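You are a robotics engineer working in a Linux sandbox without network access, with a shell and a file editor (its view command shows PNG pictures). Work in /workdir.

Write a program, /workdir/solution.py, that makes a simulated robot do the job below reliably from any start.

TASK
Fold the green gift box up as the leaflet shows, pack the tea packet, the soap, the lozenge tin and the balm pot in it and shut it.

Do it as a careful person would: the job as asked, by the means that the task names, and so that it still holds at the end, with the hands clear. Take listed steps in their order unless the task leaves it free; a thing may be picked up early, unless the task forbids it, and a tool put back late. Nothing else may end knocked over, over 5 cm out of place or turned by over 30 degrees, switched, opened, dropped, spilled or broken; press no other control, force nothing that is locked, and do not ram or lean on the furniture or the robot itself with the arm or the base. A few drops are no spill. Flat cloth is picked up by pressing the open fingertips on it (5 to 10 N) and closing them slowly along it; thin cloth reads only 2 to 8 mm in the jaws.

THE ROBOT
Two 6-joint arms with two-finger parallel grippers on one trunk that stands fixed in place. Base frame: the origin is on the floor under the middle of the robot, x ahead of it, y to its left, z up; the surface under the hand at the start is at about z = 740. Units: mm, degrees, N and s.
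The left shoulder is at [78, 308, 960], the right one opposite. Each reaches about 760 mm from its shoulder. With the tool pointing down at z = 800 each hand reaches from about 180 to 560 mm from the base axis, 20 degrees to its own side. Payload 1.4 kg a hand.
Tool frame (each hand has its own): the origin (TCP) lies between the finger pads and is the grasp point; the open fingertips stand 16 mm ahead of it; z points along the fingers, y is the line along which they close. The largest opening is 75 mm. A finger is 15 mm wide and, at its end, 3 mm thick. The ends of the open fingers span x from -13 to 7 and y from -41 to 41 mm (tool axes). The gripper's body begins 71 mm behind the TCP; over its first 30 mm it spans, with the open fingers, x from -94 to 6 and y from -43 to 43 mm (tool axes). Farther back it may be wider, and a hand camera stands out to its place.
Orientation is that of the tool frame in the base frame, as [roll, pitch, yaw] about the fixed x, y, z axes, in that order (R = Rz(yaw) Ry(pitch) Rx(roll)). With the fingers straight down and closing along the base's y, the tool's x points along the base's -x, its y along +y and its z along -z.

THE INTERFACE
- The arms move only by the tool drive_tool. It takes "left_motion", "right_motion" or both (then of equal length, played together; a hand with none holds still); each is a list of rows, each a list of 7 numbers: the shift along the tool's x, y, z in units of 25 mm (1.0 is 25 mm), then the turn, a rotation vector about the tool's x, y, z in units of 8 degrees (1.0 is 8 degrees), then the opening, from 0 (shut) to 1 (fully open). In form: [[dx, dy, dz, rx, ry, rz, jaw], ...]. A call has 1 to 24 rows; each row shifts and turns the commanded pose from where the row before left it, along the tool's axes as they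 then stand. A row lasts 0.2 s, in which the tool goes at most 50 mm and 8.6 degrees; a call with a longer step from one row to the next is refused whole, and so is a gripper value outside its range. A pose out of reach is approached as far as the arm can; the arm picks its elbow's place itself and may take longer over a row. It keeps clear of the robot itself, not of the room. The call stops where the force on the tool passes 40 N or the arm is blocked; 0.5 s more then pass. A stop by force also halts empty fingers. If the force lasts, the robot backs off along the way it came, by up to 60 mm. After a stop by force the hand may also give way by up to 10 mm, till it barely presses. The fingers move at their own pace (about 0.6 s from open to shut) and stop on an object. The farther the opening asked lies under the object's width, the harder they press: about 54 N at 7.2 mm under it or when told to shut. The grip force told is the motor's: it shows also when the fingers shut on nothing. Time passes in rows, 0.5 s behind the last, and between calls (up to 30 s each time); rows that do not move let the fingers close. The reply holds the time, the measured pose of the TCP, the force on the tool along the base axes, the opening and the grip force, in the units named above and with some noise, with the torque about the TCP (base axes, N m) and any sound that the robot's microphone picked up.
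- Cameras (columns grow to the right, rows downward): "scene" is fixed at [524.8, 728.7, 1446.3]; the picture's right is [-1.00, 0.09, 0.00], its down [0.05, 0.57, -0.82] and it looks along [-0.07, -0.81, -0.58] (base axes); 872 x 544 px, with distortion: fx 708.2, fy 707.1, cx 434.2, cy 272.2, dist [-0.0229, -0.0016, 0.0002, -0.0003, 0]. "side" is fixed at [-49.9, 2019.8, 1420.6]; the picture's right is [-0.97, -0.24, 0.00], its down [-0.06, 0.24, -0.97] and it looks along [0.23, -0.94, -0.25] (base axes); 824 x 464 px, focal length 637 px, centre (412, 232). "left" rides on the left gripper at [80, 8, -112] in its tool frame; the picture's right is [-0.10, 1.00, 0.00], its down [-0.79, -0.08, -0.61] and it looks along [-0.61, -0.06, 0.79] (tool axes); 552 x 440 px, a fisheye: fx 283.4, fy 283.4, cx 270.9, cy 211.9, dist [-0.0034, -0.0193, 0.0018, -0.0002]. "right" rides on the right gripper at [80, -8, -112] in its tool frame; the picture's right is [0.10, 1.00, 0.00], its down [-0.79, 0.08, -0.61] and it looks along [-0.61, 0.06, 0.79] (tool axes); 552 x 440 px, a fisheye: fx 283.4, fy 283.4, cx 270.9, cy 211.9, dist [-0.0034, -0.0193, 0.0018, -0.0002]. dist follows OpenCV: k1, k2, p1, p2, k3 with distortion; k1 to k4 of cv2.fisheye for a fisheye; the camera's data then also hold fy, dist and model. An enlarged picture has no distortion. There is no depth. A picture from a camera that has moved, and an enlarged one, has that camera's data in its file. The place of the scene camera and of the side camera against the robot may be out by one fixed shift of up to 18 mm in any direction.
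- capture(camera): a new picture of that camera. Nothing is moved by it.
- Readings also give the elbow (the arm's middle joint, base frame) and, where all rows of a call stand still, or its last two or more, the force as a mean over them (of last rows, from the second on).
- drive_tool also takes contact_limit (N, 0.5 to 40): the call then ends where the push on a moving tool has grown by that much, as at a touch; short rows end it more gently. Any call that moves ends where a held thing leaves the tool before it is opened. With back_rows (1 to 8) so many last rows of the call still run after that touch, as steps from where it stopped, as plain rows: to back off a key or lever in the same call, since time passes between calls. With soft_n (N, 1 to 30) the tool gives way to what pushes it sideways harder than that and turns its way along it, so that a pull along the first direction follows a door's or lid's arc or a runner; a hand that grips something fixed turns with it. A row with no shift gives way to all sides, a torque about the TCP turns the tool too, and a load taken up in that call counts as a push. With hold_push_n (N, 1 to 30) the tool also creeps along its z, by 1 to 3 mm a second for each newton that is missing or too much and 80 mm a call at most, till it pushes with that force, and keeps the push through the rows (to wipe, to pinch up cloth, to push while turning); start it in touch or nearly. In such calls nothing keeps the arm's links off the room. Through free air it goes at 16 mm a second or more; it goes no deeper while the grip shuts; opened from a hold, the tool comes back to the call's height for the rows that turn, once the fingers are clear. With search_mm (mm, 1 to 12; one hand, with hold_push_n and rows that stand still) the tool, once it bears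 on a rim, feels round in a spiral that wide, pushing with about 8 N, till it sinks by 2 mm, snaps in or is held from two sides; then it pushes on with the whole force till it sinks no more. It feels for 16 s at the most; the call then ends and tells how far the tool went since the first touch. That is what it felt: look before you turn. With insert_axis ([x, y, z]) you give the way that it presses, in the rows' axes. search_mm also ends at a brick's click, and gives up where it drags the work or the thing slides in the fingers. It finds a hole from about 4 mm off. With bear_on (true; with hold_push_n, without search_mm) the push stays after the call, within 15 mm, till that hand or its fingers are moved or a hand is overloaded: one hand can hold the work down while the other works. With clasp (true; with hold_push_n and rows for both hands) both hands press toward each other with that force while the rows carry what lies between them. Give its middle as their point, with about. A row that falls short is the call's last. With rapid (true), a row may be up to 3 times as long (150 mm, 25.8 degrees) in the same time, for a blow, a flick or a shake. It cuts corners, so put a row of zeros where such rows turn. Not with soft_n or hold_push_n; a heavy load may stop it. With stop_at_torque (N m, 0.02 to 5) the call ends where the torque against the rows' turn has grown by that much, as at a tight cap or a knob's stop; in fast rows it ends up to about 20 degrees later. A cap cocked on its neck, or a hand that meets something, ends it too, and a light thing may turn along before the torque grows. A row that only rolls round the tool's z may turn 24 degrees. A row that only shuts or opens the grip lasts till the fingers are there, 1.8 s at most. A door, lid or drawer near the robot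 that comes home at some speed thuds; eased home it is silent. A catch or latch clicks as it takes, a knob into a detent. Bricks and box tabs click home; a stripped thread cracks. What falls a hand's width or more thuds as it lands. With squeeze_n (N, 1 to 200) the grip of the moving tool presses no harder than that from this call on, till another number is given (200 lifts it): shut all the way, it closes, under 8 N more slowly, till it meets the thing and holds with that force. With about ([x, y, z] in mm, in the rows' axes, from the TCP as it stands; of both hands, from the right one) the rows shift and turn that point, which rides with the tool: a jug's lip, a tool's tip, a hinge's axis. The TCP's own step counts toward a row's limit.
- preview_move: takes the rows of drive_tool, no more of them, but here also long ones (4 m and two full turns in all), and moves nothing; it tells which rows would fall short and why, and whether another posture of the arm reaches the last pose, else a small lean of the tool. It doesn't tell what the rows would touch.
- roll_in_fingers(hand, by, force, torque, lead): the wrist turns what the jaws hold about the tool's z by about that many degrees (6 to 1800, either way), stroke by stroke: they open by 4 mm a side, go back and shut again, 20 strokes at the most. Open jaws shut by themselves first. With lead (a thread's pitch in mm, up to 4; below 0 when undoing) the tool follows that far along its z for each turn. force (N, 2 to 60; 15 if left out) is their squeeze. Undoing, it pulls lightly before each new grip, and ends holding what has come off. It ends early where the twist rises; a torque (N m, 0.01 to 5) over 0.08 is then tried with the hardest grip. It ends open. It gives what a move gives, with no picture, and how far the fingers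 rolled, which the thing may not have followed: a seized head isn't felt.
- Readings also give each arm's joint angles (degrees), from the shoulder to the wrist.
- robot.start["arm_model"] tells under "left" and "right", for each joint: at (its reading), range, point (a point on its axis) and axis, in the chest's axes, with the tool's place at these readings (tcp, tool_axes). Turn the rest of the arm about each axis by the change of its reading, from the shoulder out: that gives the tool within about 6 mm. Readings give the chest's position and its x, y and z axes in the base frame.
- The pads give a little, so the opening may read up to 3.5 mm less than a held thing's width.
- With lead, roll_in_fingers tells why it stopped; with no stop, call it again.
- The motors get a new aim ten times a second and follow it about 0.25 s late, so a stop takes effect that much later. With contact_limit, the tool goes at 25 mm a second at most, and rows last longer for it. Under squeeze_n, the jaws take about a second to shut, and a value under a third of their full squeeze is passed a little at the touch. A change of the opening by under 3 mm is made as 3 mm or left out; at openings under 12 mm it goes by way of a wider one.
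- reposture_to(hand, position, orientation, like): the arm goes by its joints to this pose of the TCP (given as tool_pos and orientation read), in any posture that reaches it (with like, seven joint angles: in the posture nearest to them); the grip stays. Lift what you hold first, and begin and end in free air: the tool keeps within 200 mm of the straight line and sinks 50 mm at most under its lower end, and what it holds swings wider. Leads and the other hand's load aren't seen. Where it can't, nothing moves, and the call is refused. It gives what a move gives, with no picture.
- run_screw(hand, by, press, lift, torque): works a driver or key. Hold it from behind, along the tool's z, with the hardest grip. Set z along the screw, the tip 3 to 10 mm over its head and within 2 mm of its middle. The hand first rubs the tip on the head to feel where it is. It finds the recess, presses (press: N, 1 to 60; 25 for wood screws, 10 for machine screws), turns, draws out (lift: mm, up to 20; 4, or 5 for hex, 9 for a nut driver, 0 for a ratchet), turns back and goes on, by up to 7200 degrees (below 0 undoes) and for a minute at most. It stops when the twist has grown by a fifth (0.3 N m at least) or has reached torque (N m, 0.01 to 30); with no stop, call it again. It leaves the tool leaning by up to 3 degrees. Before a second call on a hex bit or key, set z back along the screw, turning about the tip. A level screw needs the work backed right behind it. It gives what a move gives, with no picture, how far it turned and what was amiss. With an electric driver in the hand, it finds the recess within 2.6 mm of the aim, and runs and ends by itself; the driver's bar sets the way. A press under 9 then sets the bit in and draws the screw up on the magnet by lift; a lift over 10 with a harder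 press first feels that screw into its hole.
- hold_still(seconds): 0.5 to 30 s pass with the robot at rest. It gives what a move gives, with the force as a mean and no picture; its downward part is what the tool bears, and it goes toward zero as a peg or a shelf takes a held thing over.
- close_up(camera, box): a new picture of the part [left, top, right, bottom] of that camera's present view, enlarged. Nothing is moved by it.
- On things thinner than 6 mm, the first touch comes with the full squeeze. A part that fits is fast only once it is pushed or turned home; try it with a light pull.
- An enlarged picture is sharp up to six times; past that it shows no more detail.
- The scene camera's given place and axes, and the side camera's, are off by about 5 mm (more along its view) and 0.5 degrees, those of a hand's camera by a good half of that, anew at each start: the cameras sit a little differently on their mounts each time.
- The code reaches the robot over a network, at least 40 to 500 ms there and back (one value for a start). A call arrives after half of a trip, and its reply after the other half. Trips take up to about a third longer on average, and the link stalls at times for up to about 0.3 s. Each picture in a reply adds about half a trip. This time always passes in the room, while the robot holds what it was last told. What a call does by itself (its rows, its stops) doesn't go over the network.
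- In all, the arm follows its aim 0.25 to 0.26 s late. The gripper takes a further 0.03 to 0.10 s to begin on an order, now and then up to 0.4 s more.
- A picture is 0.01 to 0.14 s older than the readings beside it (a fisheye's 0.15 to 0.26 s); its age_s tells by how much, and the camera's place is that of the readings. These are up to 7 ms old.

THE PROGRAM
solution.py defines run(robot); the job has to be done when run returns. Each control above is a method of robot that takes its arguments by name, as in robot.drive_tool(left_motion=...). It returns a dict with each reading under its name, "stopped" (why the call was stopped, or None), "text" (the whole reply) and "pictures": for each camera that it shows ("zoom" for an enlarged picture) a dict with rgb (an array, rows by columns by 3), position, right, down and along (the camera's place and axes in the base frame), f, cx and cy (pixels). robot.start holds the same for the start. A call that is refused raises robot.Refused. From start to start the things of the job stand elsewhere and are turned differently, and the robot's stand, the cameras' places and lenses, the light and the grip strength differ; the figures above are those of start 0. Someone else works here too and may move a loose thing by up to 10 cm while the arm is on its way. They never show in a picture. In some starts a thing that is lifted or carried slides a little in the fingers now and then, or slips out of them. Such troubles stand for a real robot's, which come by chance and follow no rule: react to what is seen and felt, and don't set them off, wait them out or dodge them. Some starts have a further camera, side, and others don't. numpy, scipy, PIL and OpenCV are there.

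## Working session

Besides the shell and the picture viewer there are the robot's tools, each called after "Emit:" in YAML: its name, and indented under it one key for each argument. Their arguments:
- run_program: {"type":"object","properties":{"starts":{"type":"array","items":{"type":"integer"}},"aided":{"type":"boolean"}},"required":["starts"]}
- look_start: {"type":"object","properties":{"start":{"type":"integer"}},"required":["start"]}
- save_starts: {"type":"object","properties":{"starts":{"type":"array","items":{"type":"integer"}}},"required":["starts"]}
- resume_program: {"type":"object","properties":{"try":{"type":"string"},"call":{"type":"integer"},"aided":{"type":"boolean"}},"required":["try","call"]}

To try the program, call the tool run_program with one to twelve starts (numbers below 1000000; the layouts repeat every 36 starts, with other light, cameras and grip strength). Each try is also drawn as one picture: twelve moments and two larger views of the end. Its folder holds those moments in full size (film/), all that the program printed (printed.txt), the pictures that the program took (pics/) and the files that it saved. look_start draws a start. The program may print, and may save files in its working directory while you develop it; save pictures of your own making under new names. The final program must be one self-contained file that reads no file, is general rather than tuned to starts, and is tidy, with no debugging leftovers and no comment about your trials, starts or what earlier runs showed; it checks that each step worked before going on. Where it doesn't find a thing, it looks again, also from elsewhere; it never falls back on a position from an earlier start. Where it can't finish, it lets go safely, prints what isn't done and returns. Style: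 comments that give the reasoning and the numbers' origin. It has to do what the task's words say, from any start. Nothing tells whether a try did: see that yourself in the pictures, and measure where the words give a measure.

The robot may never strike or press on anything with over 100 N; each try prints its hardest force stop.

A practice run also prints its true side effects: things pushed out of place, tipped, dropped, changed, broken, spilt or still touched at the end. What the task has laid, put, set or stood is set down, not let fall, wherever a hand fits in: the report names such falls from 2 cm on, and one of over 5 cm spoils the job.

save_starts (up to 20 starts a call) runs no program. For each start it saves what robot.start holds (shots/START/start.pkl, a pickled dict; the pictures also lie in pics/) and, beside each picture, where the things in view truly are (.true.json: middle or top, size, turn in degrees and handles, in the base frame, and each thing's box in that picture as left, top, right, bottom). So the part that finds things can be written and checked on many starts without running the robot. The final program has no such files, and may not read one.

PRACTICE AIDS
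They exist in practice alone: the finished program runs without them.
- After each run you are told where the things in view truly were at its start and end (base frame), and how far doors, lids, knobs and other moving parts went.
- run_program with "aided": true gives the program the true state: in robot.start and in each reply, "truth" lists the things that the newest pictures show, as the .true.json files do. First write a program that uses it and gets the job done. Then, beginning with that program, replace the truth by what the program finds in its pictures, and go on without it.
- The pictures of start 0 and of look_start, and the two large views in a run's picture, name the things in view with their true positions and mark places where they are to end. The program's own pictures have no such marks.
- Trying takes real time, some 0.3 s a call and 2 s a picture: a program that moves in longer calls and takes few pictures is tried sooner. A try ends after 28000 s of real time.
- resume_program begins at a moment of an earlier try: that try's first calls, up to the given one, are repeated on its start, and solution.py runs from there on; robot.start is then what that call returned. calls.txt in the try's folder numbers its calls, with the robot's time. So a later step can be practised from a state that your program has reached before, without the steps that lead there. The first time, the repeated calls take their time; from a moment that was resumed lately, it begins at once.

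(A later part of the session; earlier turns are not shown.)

```bash
cd /workdir/src && cat c_see.py
```

```text
# --------------------------------------------------------------------------
# Pictures
# --------------------------------------------------------------------------

# One open finger's outline in its hand's picture, as lines in tool axes with the
# number of points to take on each; averaged from pictures of both hands.
FINGER_LINES = [((6.7, 57.3, -45.7), (6.1, 44.2, -12.9), 10),
                ((6.1, 44.2, -12.9), (5.5, 40.2, 12.8), 8),
                ((4.9, 39.6, 15.7), (4.3, 38.0, 15.9), 3),
                ((2.5, 37.5, 15.9), (-7.4, 37.0, 13.7), 3),
                ((-7.4, 37.0, 13.7), (-41.1, 38.1, -28.2), 12)]


def corners(xs, ys, zs):
    return [(x, y, z) for x in xs for y in ys for z in zs]


def hand_parts(width):
    """Corners (tool axes) of the two fingers, the gripper's body and the wrist."""
    fingers = [corners((-9, 6), (s * width / 2, s * (width / 2 + 3)), [16])
               + corners((-62, 7), (s * width / 2, s * (width / 2 + 23)), (-54, -70)) for s in (1, -1)]
    return [np.array(part, float) for part in (
        *fingers, corners((-100, 7), (-62, 62), (-70, -90)),
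        corners((-85, 0), (-42, 42), (-90, -260)))]


class Picture:
    """A picture and its lens. `pose` is the camera's as given, until it is corrected."""

    DIRECTIONS = 12   # edge directions told apart

    def __init__(self, data, arm=None):
        self.data, self.arm = data, arm
        self.rgb = np.asarray(data["rgb"], np.float32)
        self.given = frame(data["right"], data["down"], data["along"], data["position"])
        self.pose = self.given
        self.clear = np.ones(self.rgb.shape[:2], np.uint8)   # 0 where the robot is in the way
        self.green = cv2.GaussianBlur(self.rgb[..., 1] - self.rgb[..., 0], (0, 0), 0.6)
        # The card has a fifth to a third more green than red; wood has less.
        self.card = ((self.green > 0.14 * self.rgb[..., 1] + 2)
                     & (self.rgb[..., 1] > 0.95 * self.rgb[..., 2]))

    def pixels(self, points, pose=None):
        """Columns and rows at which points of the base frame show."""
        pose = self.pose if pose is None else pose
        x, y, z = np.moveaxis((points - pose[:3, 3]) @ pose[:3, :3], -1, 0)
        data = self.data
        k = data.get("dist")
        if data.get("model") == "fisheye":
            off = np.hypot(x, y) + 1e-9
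            angle = np.minimum(np.arctan2(off, z), 1.7)
            scale = angle * np.polyval([*k[3::-1], 1], angle ** 2) / off
        else:
            scale = 1 / np.maximum(z, 1.0)
            if k is not None:
                scale *= np.polyval([k[1], k[0], 1], np.minimum((x * x + y * y) * scale ** 2, 2))
        return np.stack([data["f"] * x * scale + data["cx"] - 0.5,
                         data.get("fy", data["f"]) * y * scale + data["cy"] - 0.5], -1)

    def per_mm(self, points):
        return self.data["f"] / np.linalg.norm(points - self.pose[:3, 3], axis=-1)

    def edge_pixels(self, points, along, pose=None):
        """Where edge points show, and the edges' normals in the picture."""
        at = self.pixels(points, pose)
        run = unit(self.pixels(points + 0.1 * along, pose) - at)
        return at, np.stack([-run[..., 1], run[..., 0]], -1)

    @staticmethod
    def sample(image, at):
        """The image at a grid of pixels, 0 outside it."""
        at = at.astype(np.float32)
        return cv2.remap(image, at[..., 0], at[..., 1], cv2.INTER_LINEAR)

    def cells(self, at):
        """Rows and columns for looking pixels up; what is outside goes to the border."""
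        size = self.clear.shape
        return tuple(np.clip(np.round(at[..., 1 - k]), 0, size[k] - 1).astype(int) for k in (0, 1))

    def mask_robot(self, arms):
        """Mark the border and what the hands and forearms hide."""
        self.clear[:] = 1
        for arm in arms:
            pose = arm.pose
            _, points, _ = arm.chain(arm.joints + arm.offsets)
            cube = np.array(corners(*[(-35, 35)] * 3))
            links = [np.vstack([points[k] + cube, points[k + 1] + cube]) for k in (1, 2)]
            for part in [apply(pose, part) for part in hand_parts(arm.width)] + links:
                # Midpoints too, since a fisheye bends straight edges.
                part = ((part[:, None] + part) / 2).reshape(-1, 3)
                part = part[unit(part - self.pose[:3, 3]) @ self.pose[:3, 2] > 0.1]
                if len(part) > 2:
                    cv2.fillConvexPoly(self.clear, cv2.convexHull(self.pixels(part).astype(np.int32)), 0)
        if self.data.get("model") == "fisheye":
            rows, columns = np.indices(self.clear.shape)
            # The corners beyond this radius are black.
            self.clear[np.hypot(columns - self.data["cx"], rows - self.data["cy"]) > self.data["f"]] = 0
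        self.clear = cv2.erode(self.clear, np.ones((9, 9)), borderValue=0)

    def map_edges(self):
        """For each direction, every pixel's distance to where green ends that way."""
        near = np.ones((5, 5), np.uint8)
        level = np.maximum(cv2.dilate(self.green, near), 6) / (cv2.dilate(np.uint8(self.card), near) + 1e-6)
        fall = [-cv2.Sobel(self.green, cv2.CV_32F, *order) / 8 / level for order in ((1, 0), (0, 1))]
        # An edge loses at least a sixth of the green from one pixel to the next.
        edges = cv2.Canny(*(np.int16(1000 * np.clip(f, -5, 5)) for f in fall), 130, 190, L2gradient=True) > 0
        facing = heading(*fall)
        step = 360 / self.DIRECTIONS
        self.distances = np.array([
            cv2.distanceTransform(np.uint8(~(edges & (np.abs(wrap(facing - k * step)) < step))), cv2.DIST_L2, 3)
            for k in range(self.DIRECTIONS)])

    def edge_distance(self, at, normals):
        """Distance to the nearest like edge, and whether the place can be seen."""
        direction = np.round(heading(normals[..., 0], normals[..., 1]) * self.DIRECTIONS / 360)
        cells = self.cells(at)
        return self.distances[(direction.astype(int) % self.DIRECTIONS, *cells)], self.clear[cells] > 0

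    def steepest_fall(self, image, at, normals, reach):
        """Along each normal: where the image falls most, and its values before and after."""
        steps = np.arange(-reach - 1.5, reach + 1.6, 0.25)
        profile = self.sample(image, at[:, None] + normals[:, None] * steps[:, None])
        fall = cv2.blur(profile[:, 3:-9] - profile[:, 9:-3], (3, 1))
        best, rows = fall.argmax(1), np.arange(len(at))
        return steps[6:-6][best], profile[rows, best], profile[rows, best + 12]


def find_mount(picture, mount):
    """A hand camera's true place on its hand, from the outline of the open fingers.

    None where they do not stand out dark against what lies behind them.
    """
    points, along = [], []
    for a, b, count in FINGER_LINES:
        points += [np.add(a, np.subtract(b, a) * (k + 0.5) / count) for k in range(count)]
        along += [unit(np.subtract(b, a))] * count
    points = np.vstack([points, np.multiply(points, (1, -1, 1))])
    along = np.vstack([along, np.multiply(along, (-1, 1, -1))])
    darkness, error = -picture.rgb.max(2), np.zeros(6)
    for reach in (22, 12, 6, 3, 2):
        at, normals = picture.edge_pixels(points, along, mount @ nudge(error))
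        offset, inside, outside = picture.steepest_fall(darkness, at, normals, reach)
        found, sharp = at + normals * offset[:, None], outside < 1.2 * inside - 3

        def misses(values):
            miss = ((picture.pixels(points, mount @ nudge(values)) - found) * normals).sum(1)
            return np.r_[miss * sharp, values[:3] / 8, values[3:] / 0.6]

        fit = least_squares(misses, error, loss="cauchy", f_scale=max(0.5, reach / 5))
        error = fit.x
    return mount @ nudge(error) if np.mean(sharp & (np.abs(fit.fun[:-6]) < 1)) > 0.8 else None


# --------------------------------------------------------------------------
# Following the blank, and the arms' errors along with it
# --------------------------------------------------------------------------

class Tracker:
    """A Kalman filter that is fed the blank's edges as the cameras show them.

    The hands lie up to 15 mm and 5 degrees off their readings. The blank is a
    known shape on a known plane, so every picture of it also tells about those
    errors, and they are part of the state.
    """

    PLACE = slice(0, 3)     # the base's x, y and heading
    ANGLES = slice(3, 17)   # the folds
    SCENE = slice(17, 23)   # the scene camera's shift and turn
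    # For each arm: six joint offsets, six values of passing play, its footing.
    ARMS = {"left": 23, "right": 41}
    PLAY = np.array([0.2, 0.2, 0.25, 0.4, 0.4, 0.4])   # scatter between pictures, degrees

    def __init__(self, rig):
        self.rig = rig
        self.state = np.zeros(59)
        arm = np.r_[[1.0, 1.5, 2, 2, 2.5, 2], self.PLAY, [2.0] * 3, [0.4] * 3]
        self.spread = np.diag(np.r_[[20.0, 20, 4], [0.3] * 14, [12.0] * 3, [0.5] * 3, arm, arm] ** 2)
        pictures = rig.robot.start["pictures"]
        self.given_mounts = {arm.name: inv(arm.reading) @ Picture(pictures[arm.name]).given
                             for arm in rig.arms}
        self.mounts = {}
        self.latest = []                 # the pictures last learnt from
        self.outcomes = [{}]             # sets of angles, one of which the last move has left
        self.loose = set()               # folds that have been worked on
        self.locked = set()              # folds that can no longer move
        self.watched = EDGE_IS_CUT.copy()   # the edge points in use

    @property
    def pose(self):
        return lying(*self.state[self.PLACE])

    def poses(self):
        return panel_poses(self.pose, self.state[self.ANGLES])

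    def angle(self, fold):
        return self.state[3 + FOLDS.index(fold)]

    def fold_frame(self, fold):
        """Origin amid the fold, y along it, x the way its flap points when flat."""
        panel = PANELS[fold]
        return (self.poses()[NAMES.index(panel.parent)]
                @ frame(panel.out, np.cross(UP, panel.out), UP, panel.hinge))

    def forget(self, first, values, doubts):
        part = slice(first, first + len(values))
        self.state[part] = values
        self.spread[part, :] = self.spread[:, part] = 0
        self.spread[part, part] = np.diag(np.square(doubts))

    def expect(self, fold, angle=None, doubt=3.0):
        """Say what a fold's angle should be after a move (None: as it was)."""
        if fold not in self.locked:
            self.loose.add(fold)
            doubt = min(doubt, 4) if fold == "top" else doubt   # too narrow to be searched for
            self.forget(3 + FOLDS.index(fold), [self.angle(fold) if angle is None else angle], [doubt])

    def watch_creases(self, *panels):
        """Once these panels stand, their creases may show as outlines too."""
        self.watched |= np.isin(NAMES, panels)[EDGE_OWNERS]

    def expect_place(self, pose=None, doubt=8.0):
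        """Say where the base should be after a move (None: where it was)."""
        pose = self.pose if pose is None else pose
        self.forget(0, [*pose[:2, 3], heading(*pose[:2, 0])], [doubt, doubt, doubt / 3])
        for fold in self.loose - self.locked - {"top"}:   # any touch may bend a standing flap a little
            self.spread[(3 + FOLDS.index(fold),) * 2] += 4

    def place_cameras(self, *pictures):
        """Pass the state on to the arms and the pictures.

        Each picture also learns which part of the state moves its camera, and how.
        """
        for arm in self.rig.arms:
            errors = self.state[self.ARMS[arm.name]:]
            arm.offsets, arm.footing = errors[:6] + errors[6:12], nudge(errors[12:18], WORK)
        for picture in pictures:
            arm = picture.arm
            if arm is None:
                picture.pose = nudge(self.state[self.SCENE], picture.given[:3, 3]) @ picture.given
                picture.part, picture.twists = self.SCENE, nudge_twists(picture.pose[:3, 3])
                continue
            given = self.given_mounts[arm.name]
            joints = arm.solve(picture.given @ inv(given))
            tool, points, axes = arm.chain(joints + arm.offsets)
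            picture.pose = arm.footing @ tool @ self.mounts.get(arm.name, given)
            picture.part = slice(self.ARMS[arm.name], self.ARMS[arm.name] + 18)
            picture.twists = np.vstack([twists(points, axes)] * 2 + [nudge_twists(WORK)])

    def prepare(self, data, arm=None):
        picture = Picture(data, arm)
        if arm and arm.name not in self.mounts and arm.width > WIDE - 0.6:
            mount = find_mount(picture, self.given_mounts[arm.name])
            if mount is not None:
                self.mounts[arm.name] = mount
        self.place_cameras(picture)
        picture.mask_robot(self.rig.arms)
        return picture

    def capture(self, arm=None):
        """A new picture from an arm's camera, or else from the scene camera."""
        name = arm.name if arm else "scene"
        return self.prepare(self.rig.robot.capture(camera=name)["pictures"][name], arm)

    def close_up(self, points):
        """The part of the scene camera's view that holds the points, enlarged."""
        whole = Picture(self.rig.robot.start["pictures"]["scene"])
        self.place_cameras(whole)
        at, size = whole.pixels(points), np.array(whole.clear.shape[::-1])
        low = np.clip(at.min(0) - 20, 0, size - 60)
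        box = [int(v) for v in (*low, *np.clip(at.max(0) + 20, low + 50, size - 1))]
        return self.prepare(self.rig.robot.close_up(camera="scene", box=box)["pictures"]["zoom"])

    def outline(self):
        """All corners of all panels."""
        return np.vstack([apply(pose, np.c_[panel.outline, np.zeros(len(panel.outline))])
                          for pose, panel in zip(self.poses(), PANELS.values())])

    def mask_walls(self, picture, point):
        """Mark in a picture the panels whose planes part the camera from a point."""
        for k, pose in enumerate(self.poses()):
            if np.prod(apply(inv(pose), [picture.pose[:3, 3], point])[:, 2]) < 0:
                at = picture.pixels(apply(pose, EDGE_POINTS[EDGE_OWNERS == k]))
                cv2.fillPoly(picture.clear, [np.int32(at)], 0)
        return picture

    def look(self, *arms, scene=False):
        """Take pictures and learn from them. False where they do not fit the blank."""
        pictures = [self.capture(arm) for arm in arms]
        return self.learn(pictures + [self.close_up(self.outline())] if scene else pictures)

    def edges(self, picture, chosen=True):
        return showing_edges(self.poses(), picture.pose[:3, 3], picture.data["f"], self.watched & chosen)

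    def find_flat_blank(self, picture):
        """Match the flat outline to the green in a plan view. Gives the share that fits."""
        cell = 5.0
        x, y = np.meshgrid(np.arange(-250, 1150, cell), np.arange(-950, 950, cell))
        at = picture.pixels(np.stack([x, y, np.full_like(x, TABLE)], -1))
        # Green speaks for the blank, bare table against it, hidden places say nothing.
        plan = picture.sample(np.float32(np.where(picture.card, 1, -1) * picture.clear), at)
        best = (-np.inf,)
        for yaw in range(0, 360, 3):
            stencil = np.zeros((131, 131), np.float32)
            for panel in PANELS.values():
                outline = panel.outline @ turn(UP * yaw)[:2, :2].T / cell + 65
                cv2.fillPoly(stencil, [np.int32(np.round(outline))], 1)
            _, score, _, (column, row) = cv2.minMaxLoc(cv2.matchTemplate(plan, stencil, cv2.TM_CCORR))
            best = max(best, (score / stencil.sum(), x[0, column + 65], y[row + 65, 0], yaw))
        self.forget(0, best[1:], [15, 15, 3])
        return best[0]

    def search_place(self, pictures, chosen, reach):
        """Slide and turn the model over the table to where most chosen edges agree."""
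        steps = np.linspace(-1, 1, 13)
        slides = np.array(corners(steps, steps, [0.0]))
        while reach > 2:
            turns = [turn(UP * step * reach / 3, self.pose[:3, 3]) for step in steps]
            # Where the edges leave a choice, the smaller change wins.
            scores = -2 * (np.square(slides).sum(1) + np.square(steps)[:, None])
            for picture in pictures:
                points, along, _ = self.edges(picture, chosen)
                normals = picture.edge_pixels(points, along)[1]
                slack = 1.5 + reach / 5 * picture.per_mm(points)
                for row, turned in zip(scores, turns):
                    distance, clear = picture.edge_distance(
                        picture.pixels(apply(turned, points) + reach * slides[:, None]), normals)
                    row += (np.maximum(0, 1 - distance / slack) * clear).sum(1)
            spin, slide = np.unravel_index(scores.argmax(), scores.shape)
            self.state[self.PLACE] += reach * np.r_[slides[slide, :2], steps[spin] / 3]
            reach /= 4

    def search_angle(self, pictures, k, chosen, doubt):
        """Swing fold k to where most of the chosen edges agree."""
        expected, step = self.state[3 + k], max(1.0, doubt / 8)
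        best = (-np.inf, expected)
        for angle in np.arange(max(-20, expected - 3 * doubt), min(170, expected + 3 * doubt), step):
            self.state[3 + k] = angle
            score = -((angle - expected) / doubt) ** 2
            for picture in pictures:
                points, along, _ = self.edges(picture, chosen)
                distance, clear = picture.edge_distance(*picture.edge_pixels(points, along))
                slack = 1.5 + (1 + step / 2) * picture.per_mm(points)
                score += (np.maximum(-0.2, 1 - distance / slack) * clear).sum()
            best = max(best, (score, angle))
        self.state[3 + k] = best[1]

    def measure(self, picture, reach):
        """Pixels from the model's edges to the picture's (nan: none), their slopes and panels."""
        points, along, index = self.edges(picture)
        at, normals = picture.edge_pixels(points, along)
        seen = picture.clear[picture.cells(at)] > 0
        points, index, at, normals = points[seen], index[seen], at[seen], normals[seen]
        slope = np.zeros((len(points), len(self.state)))
        if not seen.any():
            return np.zeros(0), slope, index
        offset, inside, outside = picture.steepest_fall(picture.green, at, normals, reach)
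        offset[(inside < 5) | (outside > 0.5 * inside)] = np.nan
        pull = np.stack([((picture.pixels(points + 0.1 * e) - at) * normals).sum(1) * 10
                         for e in np.eye(3)], 1)
        wrench = np.hstack([pull, np.cross(points, pull)])
        folds = np.array([self.fold_frame(fold) for fold in FOLDS])
        slope[:, self.PLACE] = wrench @ nudge_twists(self.pose[:3, 3])[[0, 1, 5]].T
        slope[:, self.ANGLES] = (wrench @ twists(folds[:, :3, 3], -folds[:, :3, 1]).T
                                 * MOVED_BY[EDGE_OWNERS[index]])
        slope[:, picture.part] = -wrench @ picture.twists.T
        return offset, slope, EDGE_OWNERS[index]

    def fit(self, pictures):
        """Move the state to the pictures. Gives its new spread, and for each panel
        how many of its edge points should show and how many do."""
        self.place_cameras(*pictures)
        before, weight = self.state.copy(), np.linalg.inv(self.spread)

        # Coarse: the place from the panels that are known, then the others in turn.
        doubts = np.sqrt(self.spread.diagonal()[self.ANGLES])
        unsure = doubts > 4
        drift, camera = np.eye(len(self.state), 2), pictures[0].twists
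        drift[pictures[0].part] = -(camera[:, :3] + np.cross(camera[:, 3:], self.pose[:3, 3]))[:, :2]
        reach = 3 * np.sqrt((drift.T @ self.spread @ drift).diagonal().max())
        self.search_place(pictures, ~(MOVED_BY & unsure).any(1)[EDGE_OWNERS], max(reach, 6))
        for k in np.flatnonzero(unsure):
            unsure[k] = False
            panels = MOVED_BY[:, k] & ~(MOVED_BY & unsure & (doubts > 10)).any(1)
            self.search_angle(pictures, k, panels[EDGE_OWNERS], doubts[k])

        # Fine: Gauss-Newton steps on the distances to the edges, in pixels.
        for reach in (8, 6, 4, 3, 2, 2, 2):
            offset, slope, owners = map(np.concatenate, zip(*(self.measure(p, reach) for p in pictures)))
            trust = np.nan_to_num(1 / (1 + (offset / (reach / 3)) ** 2))
            total = weight + slope.T @ (slope * trust[:, None])
            self.state += np.linalg.solve(
                total, slope.T @ np.nan_to_num(trust * offset) + weight @ (before - self.state))
            self.place_cameras(*pictures)
        return (np.linalg.inv(total), np.bincount(owners, minlength=len(NAMES)),
                np.bincount(owners, np.abs(offset) < 1.2, len(NAMES)))

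    def learn(self, pictures):
        """Learn from pictures. False, with nothing changed, where they do not fit the blank."""
        for picture in pictures:
            picture.map_edges()
            if picture.arm:
                self.forget(self.ARMS[picture.arm.name] + 6, np.zeros(6), self.PLAY)
        self.latest = pictures
        state, spread = self.state, self.spread
        best, trials = (-np.inf, state, spread), [(outcome, set()) for outcome in self.outcomes]
        self.agreement = 0, 0
        for outcome, doubted in trials:
            self.state, self.spread = state.copy(), spread.copy()
            for fold in {*outcome, *doubted}:
                self.expect(fold, outcome.get(fold), 35 if fold in doubted else 3)
            expected = self.state.copy()
            after, shown, found = self.fit(pictures)
            # One edge of a flap may line up with another by chance, so a fold
            # that is far from where it should be has to explain more.
            surprise = np.abs(self.state - expected)[self.ANGLES].max() / 4 + 2 * len(doubted)
            score = found.sum() - 0.2 * shown.sum() - surprise
            if score > best[0] and found.sum() >= max(25, 0.55 * shown.sum()):
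                best = score, self.state, after
                self.agreement = int(found.sum()), int(shown.sum())
            # A panel whose edges are missing is not where it was thought to be.
            missing = {fold for fold, n, k in zip(FOLDS, shown[1:], found[1:])
                       if n >= 8 and k < 0.45 * n} & self.loose - self.locked
            if missing - doubted and found.sum() > 0.3 * shown.sum():
                trials.append((outcome, doubted | missing))
        score, self.state, self.spread = best
        self.place_cameras(*pictures)
        if score > -np.inf:
            self.outcomes = [{}]
        return score > -np.inf
```

```bash
cd /workdir/src && cat d_goods.py e_bench.py
```

```text
# --------------------------------------------------------------------------
# The goods and the table
# --------------------------------------------------------------------------

BOARD = TABLE + 8   # top of the board on which the goods lie
LEVELS = (BOARD, TABLE + 1, TABLE + 21)   # on it, on the table or the card, on one another
# Size; tints in plain and in bright light; place in the box. A tint is red less
# green and green less blue, as parts of their sum. The places leave 16 mm for a
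# finger before and behind each thing, and keep the lid's flaps free.
Good = namedtuple("Good", "name size tints place squeeze")
GOODS = [Good("tea packet", (66, 46, 20), [(0.07, 0.31), (0.11, 0.25), (0.02, 0.19)], (38, 30), 8),
         Good("soap", (60, 42, 20), [(0.08, -0.17), (0.09, -0.09)], (-38, -26), 15),
         Good("lozenge tin", (58, 38, 18), [(0.58, -0.02), (0.33, -0.01)], (38, -28), 15),
         Good("balm pot", (46, 46, 19), [(-0.19, -0.24), (-0.11, -0.14)], (-38, 32), 15)]
# Board, table top, card and the grey robot.
OTHER_TINTS = [(0.17, 0.13), (0.24, 0.11), (0.08, 0.11), (0.1, 0.16), (-0.2, 0.12), (-0.15, 0.03), (0, 0)]


def likeness(picture, good):
    """How much each pixel is of this thing's colour: 0 to 1, and a half where bleached."""
    rgb = cv2.GaussianBlur(picture.rgb, (0, 0), 0.7)
    tint = -np.diff(rgb) / (rgb.sum(2, keepdims=True) + 15)

    def distance(tints):
        return np.min([np.hypot(tint[..., 0] - u, tint[..., 1] - v) for u, v in tints], 0)

    others = OTHER_TINTS + [tint for other in GOODS if other is not good for tint in other.tints]
    like = np.clip(0.5 + (distance(others) - distance(good.tints)) / 0.1, 0, 1)
    return np.float32(np.maximum(like, 0.5 * (rgb[..., 1] > 240)))


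def good_outline(good):
    """Points round the foot of a thing, and their outward normals."""
    length, width, _ = good.size
    if length == width:
        normals = np.array([(cos(angle), sin(angle), 0) for angle in range(0, 360, 15)])
        return normals * width / 2, normals
    normals = np.repeat([(1, 0, 0), (0, 1, 0), (-1, 0, 0), (0, -1, 0)], 6, 0)
    along = np.cross(UP, normals) * np.tile(np.linspace(-0.8, 0.8, 6), 4)[:, None]
    return (normals + along) * good.size / 2, normals


def fit_good(pictures, likes, good, near, most=90):
    """The pose of a thing's foot within 18 mm and `most` degrees of a guess, and how much of its outline shows."""
    flat_points, flat_normals = good_outline(good)
    steps = np.linspace(-1, 1, 13)
    slides = np.array(corners(steps, steps, [0.0]))
    for reach, swing in ((18, most), (6, most / 4), (2, most / 16)):
        scores = np.zeros((len(steps), len(slides)))
        seen = np.full_like(scores, 8)   # a few points in view prove little
        for row, step in enumerate(steps):
            pose = near @ turn(UP * step * swing)
            points, normals = apply(pose, flat_points), flat_normals @ pose[:3, :3].T
            for picture, like in zip(pictures, likes):
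                # The outline is the foot on the near side and the top on the far one.
                far = ((picture.pose[:3, 3] - points) * normals).sum(1) < 0
                rim = points + np.outer(far, pose[:3, 2]) * good.size[2] + reach * (slides @ near[:3, :3].T)[:, None]
                for offset in np.array([1, 2, 4]) * max(1, reach / 12):
                    inner, outer = (picture.pixels(rim + s * offset * normals) for s in (-1, 1))
                    clear = picture.clear[picture.cells(outer)]
                    scores[row] += ((picture.sample(like, inner) - picture.sample(like, outer)) * clear).sum(1)
                    seen[row] += clear.sum(1)
        best = np.unravel_index(scores.argmax(), scores.shape)
        near = near @ shift(*reach * slides[best[1]]) @ turn(UP * steps[best[0]] * swing)
    return near, scores[best] / seen[best]


def find_good(pictures, good, centre, reach):
    """The pose of a thing that lies within reach of `centre`, or None."""
    cell = 4.0
    span = np.arange(-reach - 60, reach + 60, cell)
    grid = np.stack(np.meshgrid(span, span, [0.0]), -1)[:, :, 0] + centre
    likes = [likeness(picture, good) for picture in pictures]
    plan, seen = 0, 0.01
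    for picture, like in zip(pictures, likes):
        at = picture.pixels(grid + UP * good.size[2] / 2)
        plan += picture.sample(like * picture.clear, at)
        seen += picture.sample(np.float32(picture.clear), at)
    # A patch of the thing's size stands out; a large cloth of its colour does not.
    patch = cv2.blur(plan / seen, (9, 9)) - 1.3 * cv2.blur(plan / seen, (31, 31))
    patch[np.linalg.norm(grid - centre, axis=2) > reach] = -1
    fits = []
    while len(fits) < 9 and patch.max() > 0.1:
        spot = grid[np.unravel_index(patch.argmax(), patch.shape)]
        patch[np.linalg.norm(grid - spot, axis=2) < 45] = -1
        fits += [fit_good(pictures, likes, good, shift(*spot[:2], level)) for level in LEVELS]
    # In doubt it lies at the height of `centre`.
    pose, share = max(fits, key=lambda fit: fit[1] - abs(fit[0][2, 3] - centre[2]) / 200, default=(None, 0))
    find_good.shares = [round(float(f[1]), 2) for f in fits]
    return pose if share > 0.25 else None


def find_edge(pictures, points):
    """The table's near edge as its normal and its distance from the robot's axis.

    It is the straight border between bright and dark that passes nearer than
    the points; where none shows, the nearest point is taken for it.
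    """
    lights = [np.log(cv2.GaussianBlur(picture.rgb[..., 1], (0, 0), 1) + 5) for picture in pictures]
    best = (8, np.array([1.0, 0, 0]), points[:, 0].min())
    for angle in range(-60, 61):
        normal = np.array([cos(angle), sin(angle), 0])
        distances = (points @ normal).min() - np.arange(-60, 120, 3)   # a corner may overhang
        line = np.outer(np.arange(-600, 600, 10), np.cross(UP, normal)) + UP * TABLE
        scores = 0
        for picture, light in zip(pictures, lights):
            inner, outer = (picture.pixels(line + np.outer(distances + s, normal)[:, None]) for s in (7, -7))
            step = np.clip(picture.sample(light, inner) - picture.sample(light, outer), -0.5, 0.5)
            scores += (step * picture.clear[picture.cells(inner)] * picture.clear[picture.cells(outer)]).sum(1)
        if scores.max() > best[0]:
            best = scores.max(), normal, distances[scores.argmax()]
    return best[1:]


# --------------------------------------------------------------------------
# The workplace: looking, getting about, and keeping the box within reach
# --------------------------------------------------------------------------

X, Y = np.eye(3)[:2]
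WALL = 48.4   # the box's height


def pad(side, width):
    """The tip of one finger's pad (tool axes); side is +1 or -1 along the tool's y."""
    return TIP + [0, side * width / 2, 0]


def hand(point, closing, pointing=-UP, at=TIP):
    """The tool's pose with its point `at` at a point, and its y and z as given."""
    x = unit(np.cross(closing, pointing))
    return frame(x, np.cross(unit(pointing), x), unit(pointing), point) @ shift(*-np.asarray(at))


def down(toward, tilt):
    """The direction that leans from straight down toward a level one."""
    return toward * sin(tilt) - UP * cos(tilt)


def stand(foot, toward, tilt, width, side, press=0.0):
    """One fingertip at `foot`; the other lies `toward` from it, raised by a tilt of the hand."""
    at = pad(-side, width)
    return Way(hand(foot, side * down(toward, tilt + 90), down(toward, tilt), at), width, -press * UP, at)


def bearing(way, press):
    """Way points that land on a way point lightly, and then press."""
    return [way._replace(force=-part * UP) for part in (0, 3, 3, press)]


def leaning(arm, point, roll=0.0, least=0):
    """The most upright open hand that the arm can hold at a point, leaning away from the shoulder."""
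    out = arm.outward(point)
    upright = hand(point, turn(UP * (90 + roll))[:3, :3] @ out)
    poses = np.array([turn(np.cross(out, UP) * tilt, point) @ upright for tilt in range(least, 61, 5)])
    return Way(poses[np.minimum(arm.slack(poses), 30).argmax()], WIDE)


class Bench:
    """The robot at the table. Way points are in the box's axes unless a method says otherwise."""

    def __init__(self, robot):
        self.rig = Rig(robot)
        self.left, self.right = self.rig.arms
        self.box = Tracker(self.rig)
        self.lying = {}   # where each of the goods was last seen outside the box
        self.packed = set()

    def at(self, x, y, z=0.0):
        """A point of the box in the base frame."""
        return apply(self.box.pose, (x, y, z))

    def clearance(self):
        """A height at which the fingertips pass over the box and the goods."""
        return max(self.box.outline()[:, 2].max(), TABLE + 30) + 40

    def go(self, arm, way):
        """Travel to a way point in the base frame."""
        self.rig.move(arm, *self.rig.route(arm, way, self.clearance()), speed=45)

    def play(self, arm, *ways, **options):
        self.rig.move(arm, *(placed(self.box.pose, way) for way in ways), **options)

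    def hover(self, arm, way):
        """Go above a way point with open fingers, and check the box from there."""
        way, before = placed(self.box.pose, way), self.box.outline()
        self.go(arm, lifted(way._replace(jaw=WIDE), self.clearance() - way.pose[2, 3]))
        self.look(arm)
        if np.linalg.norm(self.box.outline() - before, axis=1).max() > 20:
            raise Setback("the box is not as it was seen before")

    def land(self, arm, way):
        """Come down to a way point that is still in free air."""
        self.rig.settle(arm)
        self.play(arm, way, speed=25)
        self.rig.settle(arm)

    def park(self, arm):
        """Take a hand out of the other's way and out of the scene camera's view of the work."""
        rest = leaning(arm, arm.points[0] * [1, 1, 0] + [230, 60 if arm is self.left else -130, TABLE + 200])
        if gap(arm.way.pose, rest.pose)[0] > 1:
            self.go(arm, rest)

    def view(self, arm, target, roll=0.0, tilt=0, height=110.0):
        """Bring the hand's camera to where it looks at a point of the base frame."""
        # The camera looks ahead by about 35 degrees, and 560 mm is an easy reach.
        back = max(0.7 * (height - 110), np.linalg.norm((target - arm.points[0])[:2]) - 560)
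        self.go(arm, leaning(arm, target + UP * height - arm.outward(target) * back, roll, tilt))

    def glance(self, *arms, scene=False):
        """Bring the box's state up to date without moving; False where it isn't found."""
        if self.box.look(*arms, scene=scene):
            return True
        self.box.expect_place(doubt=40)   # someone may have moved it by 100 mm
        return self.box.look(*arms, scene=True)

    def look(self, *arms, scene=False):
        """Glance at the box; where that fails, search for it from above."""
        if self.glance(*arms, scene=scene):
            return
        self.withdraw()
        for roll in (0, 70, -70):
            self.view(self.right, self.at(0, 60), roll, height=220)
            if self.box.look(self.right, scene=True):
                raise Setback("the box had to be searched for")
        raise Trouble("the box is lost from sight")

    def withdraw(self):
        """Let go and take both hands away."""
        for arm in self.rig.arms:
            free = Way(arm.pose, min(WIDE, arm.width + 20))
            rise = max(0.0, self.clearance() - free.pose[2, 3])
            with suppress(Setback):
                self.rig.move(arm, free, free, lifted(free, rise), speed=20)
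        for arm in self.rig.arms:
            with suppress(Setback):
                self.park(arm)

    def achieve(self, done, action, tries):
        """Repeat an action until it is seen to have worked."""
        for _ in range(tries):
            if done():
                return
            try:
                action()
            except Setback as setback:
                print("Trying again:", setback)
                self.withdraw()
                self.box.expect_place(doubt=15)
                with suppress(Setback):
                    self.view(self.right, self.at(0, 30), height=170)
                    self.look(self.right, scene=True)
        if not done():
            raise Trouble(f"it did not come right in {tries} tries")

    def overviews(self):
        """Pairs of pictures, a hand's from above and the scene camera's, that cover the table."""
        self.park(self.left)
        self.park(self.right)
        scene = self.box.capture()
        for arm, y, roll in ((self.left, 100, 0), (self.right, -120, 0), (self.left, 200, -40),
                             (self.right, 20, 40), (self.right, -300, 0)):
            self.park(self.other(arm))
            self.view(arm, np.array([440, y, TABLE]), roll, height=220)
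            yield [self.box.capture(arm), scene]

    def locate(self, *goods):
        """Find goods that lie anywhere before the robot."""
        for pictures in self.overviews():
            found = {good.name: find_good(pictures, good, np.array([420, 0, BOARD]), 380) for good in goods}
            self.lying.update({name: pose for name, pose in found.items() if pose is not None})
            goods = [good for good in goods if found[good.name] is None]
            if not goods:
                return
        raise Trouble(f"the {goods[0].name} is not to be seen")

    def survey(self):
        """Find the blank, the goods and the free part of the table."""
        box = self.box
        if not any(box.find_flat_blank(picture) > 0.3 and box.learn([picture])
                   for pictures in chain([[box.capture()]], self.overviews()) for picture in pictures):
            raise Trouble("the blank is not to be seen")
        # Views in several postures of the wrists teach the hands' errors.
        pictures = []
        for arm, views in ((self.right, ((0, 120, 0, 0), (60, 0, 75, 0), (60, 180, -75, 25))),
                           (self.left, ((60, -170, 0, 0), (0, -150, -60, 0)))):
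            self.park(self.other(arm))
            for x, y, roll, tilt in views:
                with suppress(Setback):
                    self.view(arm, self.at(x, y), roll, tilt)
                    self.look(arm, scene=bool(roll))   # a hand's first view may be 40 mm off the scene's
                    pictures += box.latest
        self.locate(*GOODS)
        self.park(self.left)
        box.place_cameras(*pictures)
        middles = np.array([pose[:3, 3] for pose in self.lying.values()])
        normal, edge = find_edge(pictures, np.vstack([box.outline(), middles]))
        # Free is the strip between the table's edge and the far side of the blank
        # or the goods, up to the board, which ends 55 mm from a thing's middle.
        self.table = np.array([normal, np.cross(UP, normal)]).T
        blank, goods = box.outline() @ self.table, middles @ self.table
        self.room = (np.array([edge, blank[:, 1].min() - 60]),
                     np.array([max(blank[:, 0].max(), goods[:, 0].max()) + 10, goods[:, 1].min() - 55]))

    def other(self, arm):
        return self.left if arm is self.right else self.right

    def slack(self, places, plan):
        """For each place of the box, the millimetres to spare in reach and room.

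        A plan gives for each arm the way points that it has to reach.
        """
        slacks, low = [], []
        for arm, ways in plan.items():
            for way in ways:
                slacks.append(arm.slack(places @ way.pose, arm.strain(placed(self.box.pose, way))))
                tips = apply(way.pose, [pad(side, way.jaw + 10) for side in (1, -1)])
                low += [tip for tip in tips if tip[2] < 10]

        def spots(points):
            return (np.array(points) @ places[:, :3, :3].transpose(0, 2, 1) + places[:, None, :3, 3]) @ self.table

        # Flaps may hang over the table's edge; the base, the lid's middle and fingertips may not.
        borne = spots([*corners((-70, 70), (-70, 70), [0]), (0, 250, 0), *low])
        whole = spots([*apply(inv(self.box.pose), self.box.outline()), *low])
        return np.min([*slacks, (borne - self.room[0]).min((1, 2)), (self.room[1] - whole).min((1, 2))], 0)

    def arrange(self, *needs):
        """Move the box, if need be, to where one plan of each need can be carried out.

        A need is a dict of plans. Gives the key of the first need's best plan.
        """
        def slack(places):
            return np.min([np.max([self.slack(places, plan) for plan in need.values()], 0) for need in needs], 0)

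        here = self.box.pose[None]
        if slack(here) < 6:
            grips = [way for way in self.handles() if self.right.slack(here @ way.pose) > 0]
            steps = np.array(corners(*[range(-180, 181, 12)] * 2, range(-70, 71, 5) if grips else [0]))
            places = lying(*(steps + self.box.state[Tracker.PLACE]).T)
            room = self.slack(places, {})
            roomy = room >= min(0, room.max() - 15)
            places, spare = places[roomy], slack(places[roomy])
            if grips:
                spare = np.minimum(spare, np.max([self.right.slack(places @ way.pose) + 15 for way in grips], 0))
            best = (np.minimum(spare, 25) - 0.03 * np.linalg.norm(steps[roomy] * [1, 1, 2], axis=1)).argmax()
            if spare[best] > slack(here) + 8:   # a smaller gain is lost in the move's own error
                self.carry(places[best], grips) if grips else self.slide(places[best])
        return max(needs[0], key=lambda key: min(20, self.slack(self.box.pose[None], needs[0][key])))

    def slide(self, goal):
        """Draw the blank over the table under a fingertip, which cannot turn it."""
        arm, box = self.right, self.box
        across = np.cross(UP, arm.outward(self.at(0, 30))) @ box.pose[:3, :3]
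        way = stand(np.array([0, 30, HALF]), across, 0, 10, 1)
        self.go(arm, placed(box.pose, lifted(way, 70)))
        self.land(arm, lifted(way, 8))
        # The pad grips the card better than the table does, which takes 0.75 of the press.
        force = 6 * (0.75 * unit((goal - box.pose)[:3, 3]) - UP)
        self.play(arm, *bearing(way, 6))
        self.rig.move(arm, *(placed(pose, way)._replace(force=force) for pose in (box.pose, goal)), speed=12)
        box.expect_place(shift(*(arm.pose - arm.way.pose)[:3, 3]) @ goal, 15)
        self.rig.move(arm, Way(arm.pose), lifted(Way(arm.pose, WIDE), 100))
        self.look(arm, scene=True)

    def handles(self):
        """Ways for the open hand to stand astride a raised side, the nearer side first."""
        height = 28 if self.packed else 18   # above the goods
        return [Way(hand(PANELS[fold].hinge + height * UP, side * X, down(Y, tilt)), 40)
                for fold in ("right side", "left side") if self.box.angle(fold) > 70
                for tilt in (0, 15, -15) for side in (1, -1)]

    def carry(self, goal, grips):
        """Move the box by one of its sides."""
        arm, box = self.right, self.box
        free = max(grips, key=lambda way: min(10, *arm.slack(np.array([box.pose, goal]) @ way.pose)))
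        self.park(self.left)
        self.hover(arm, free)
        self.land(arm, free)
        self.play(arm, free._replace(jaw=0), squeeze_n=20)
        self.rig.move(arm, placed(goal, free._replace(jaw=0)), speed=15, spin=4)
        box.expect_place(goal, 12)
        self.play(arm, free, free, lifted(free, 40), lifted(free._replace(jaw=WIDE), 90))
        self.look(arm, scene=True)
```

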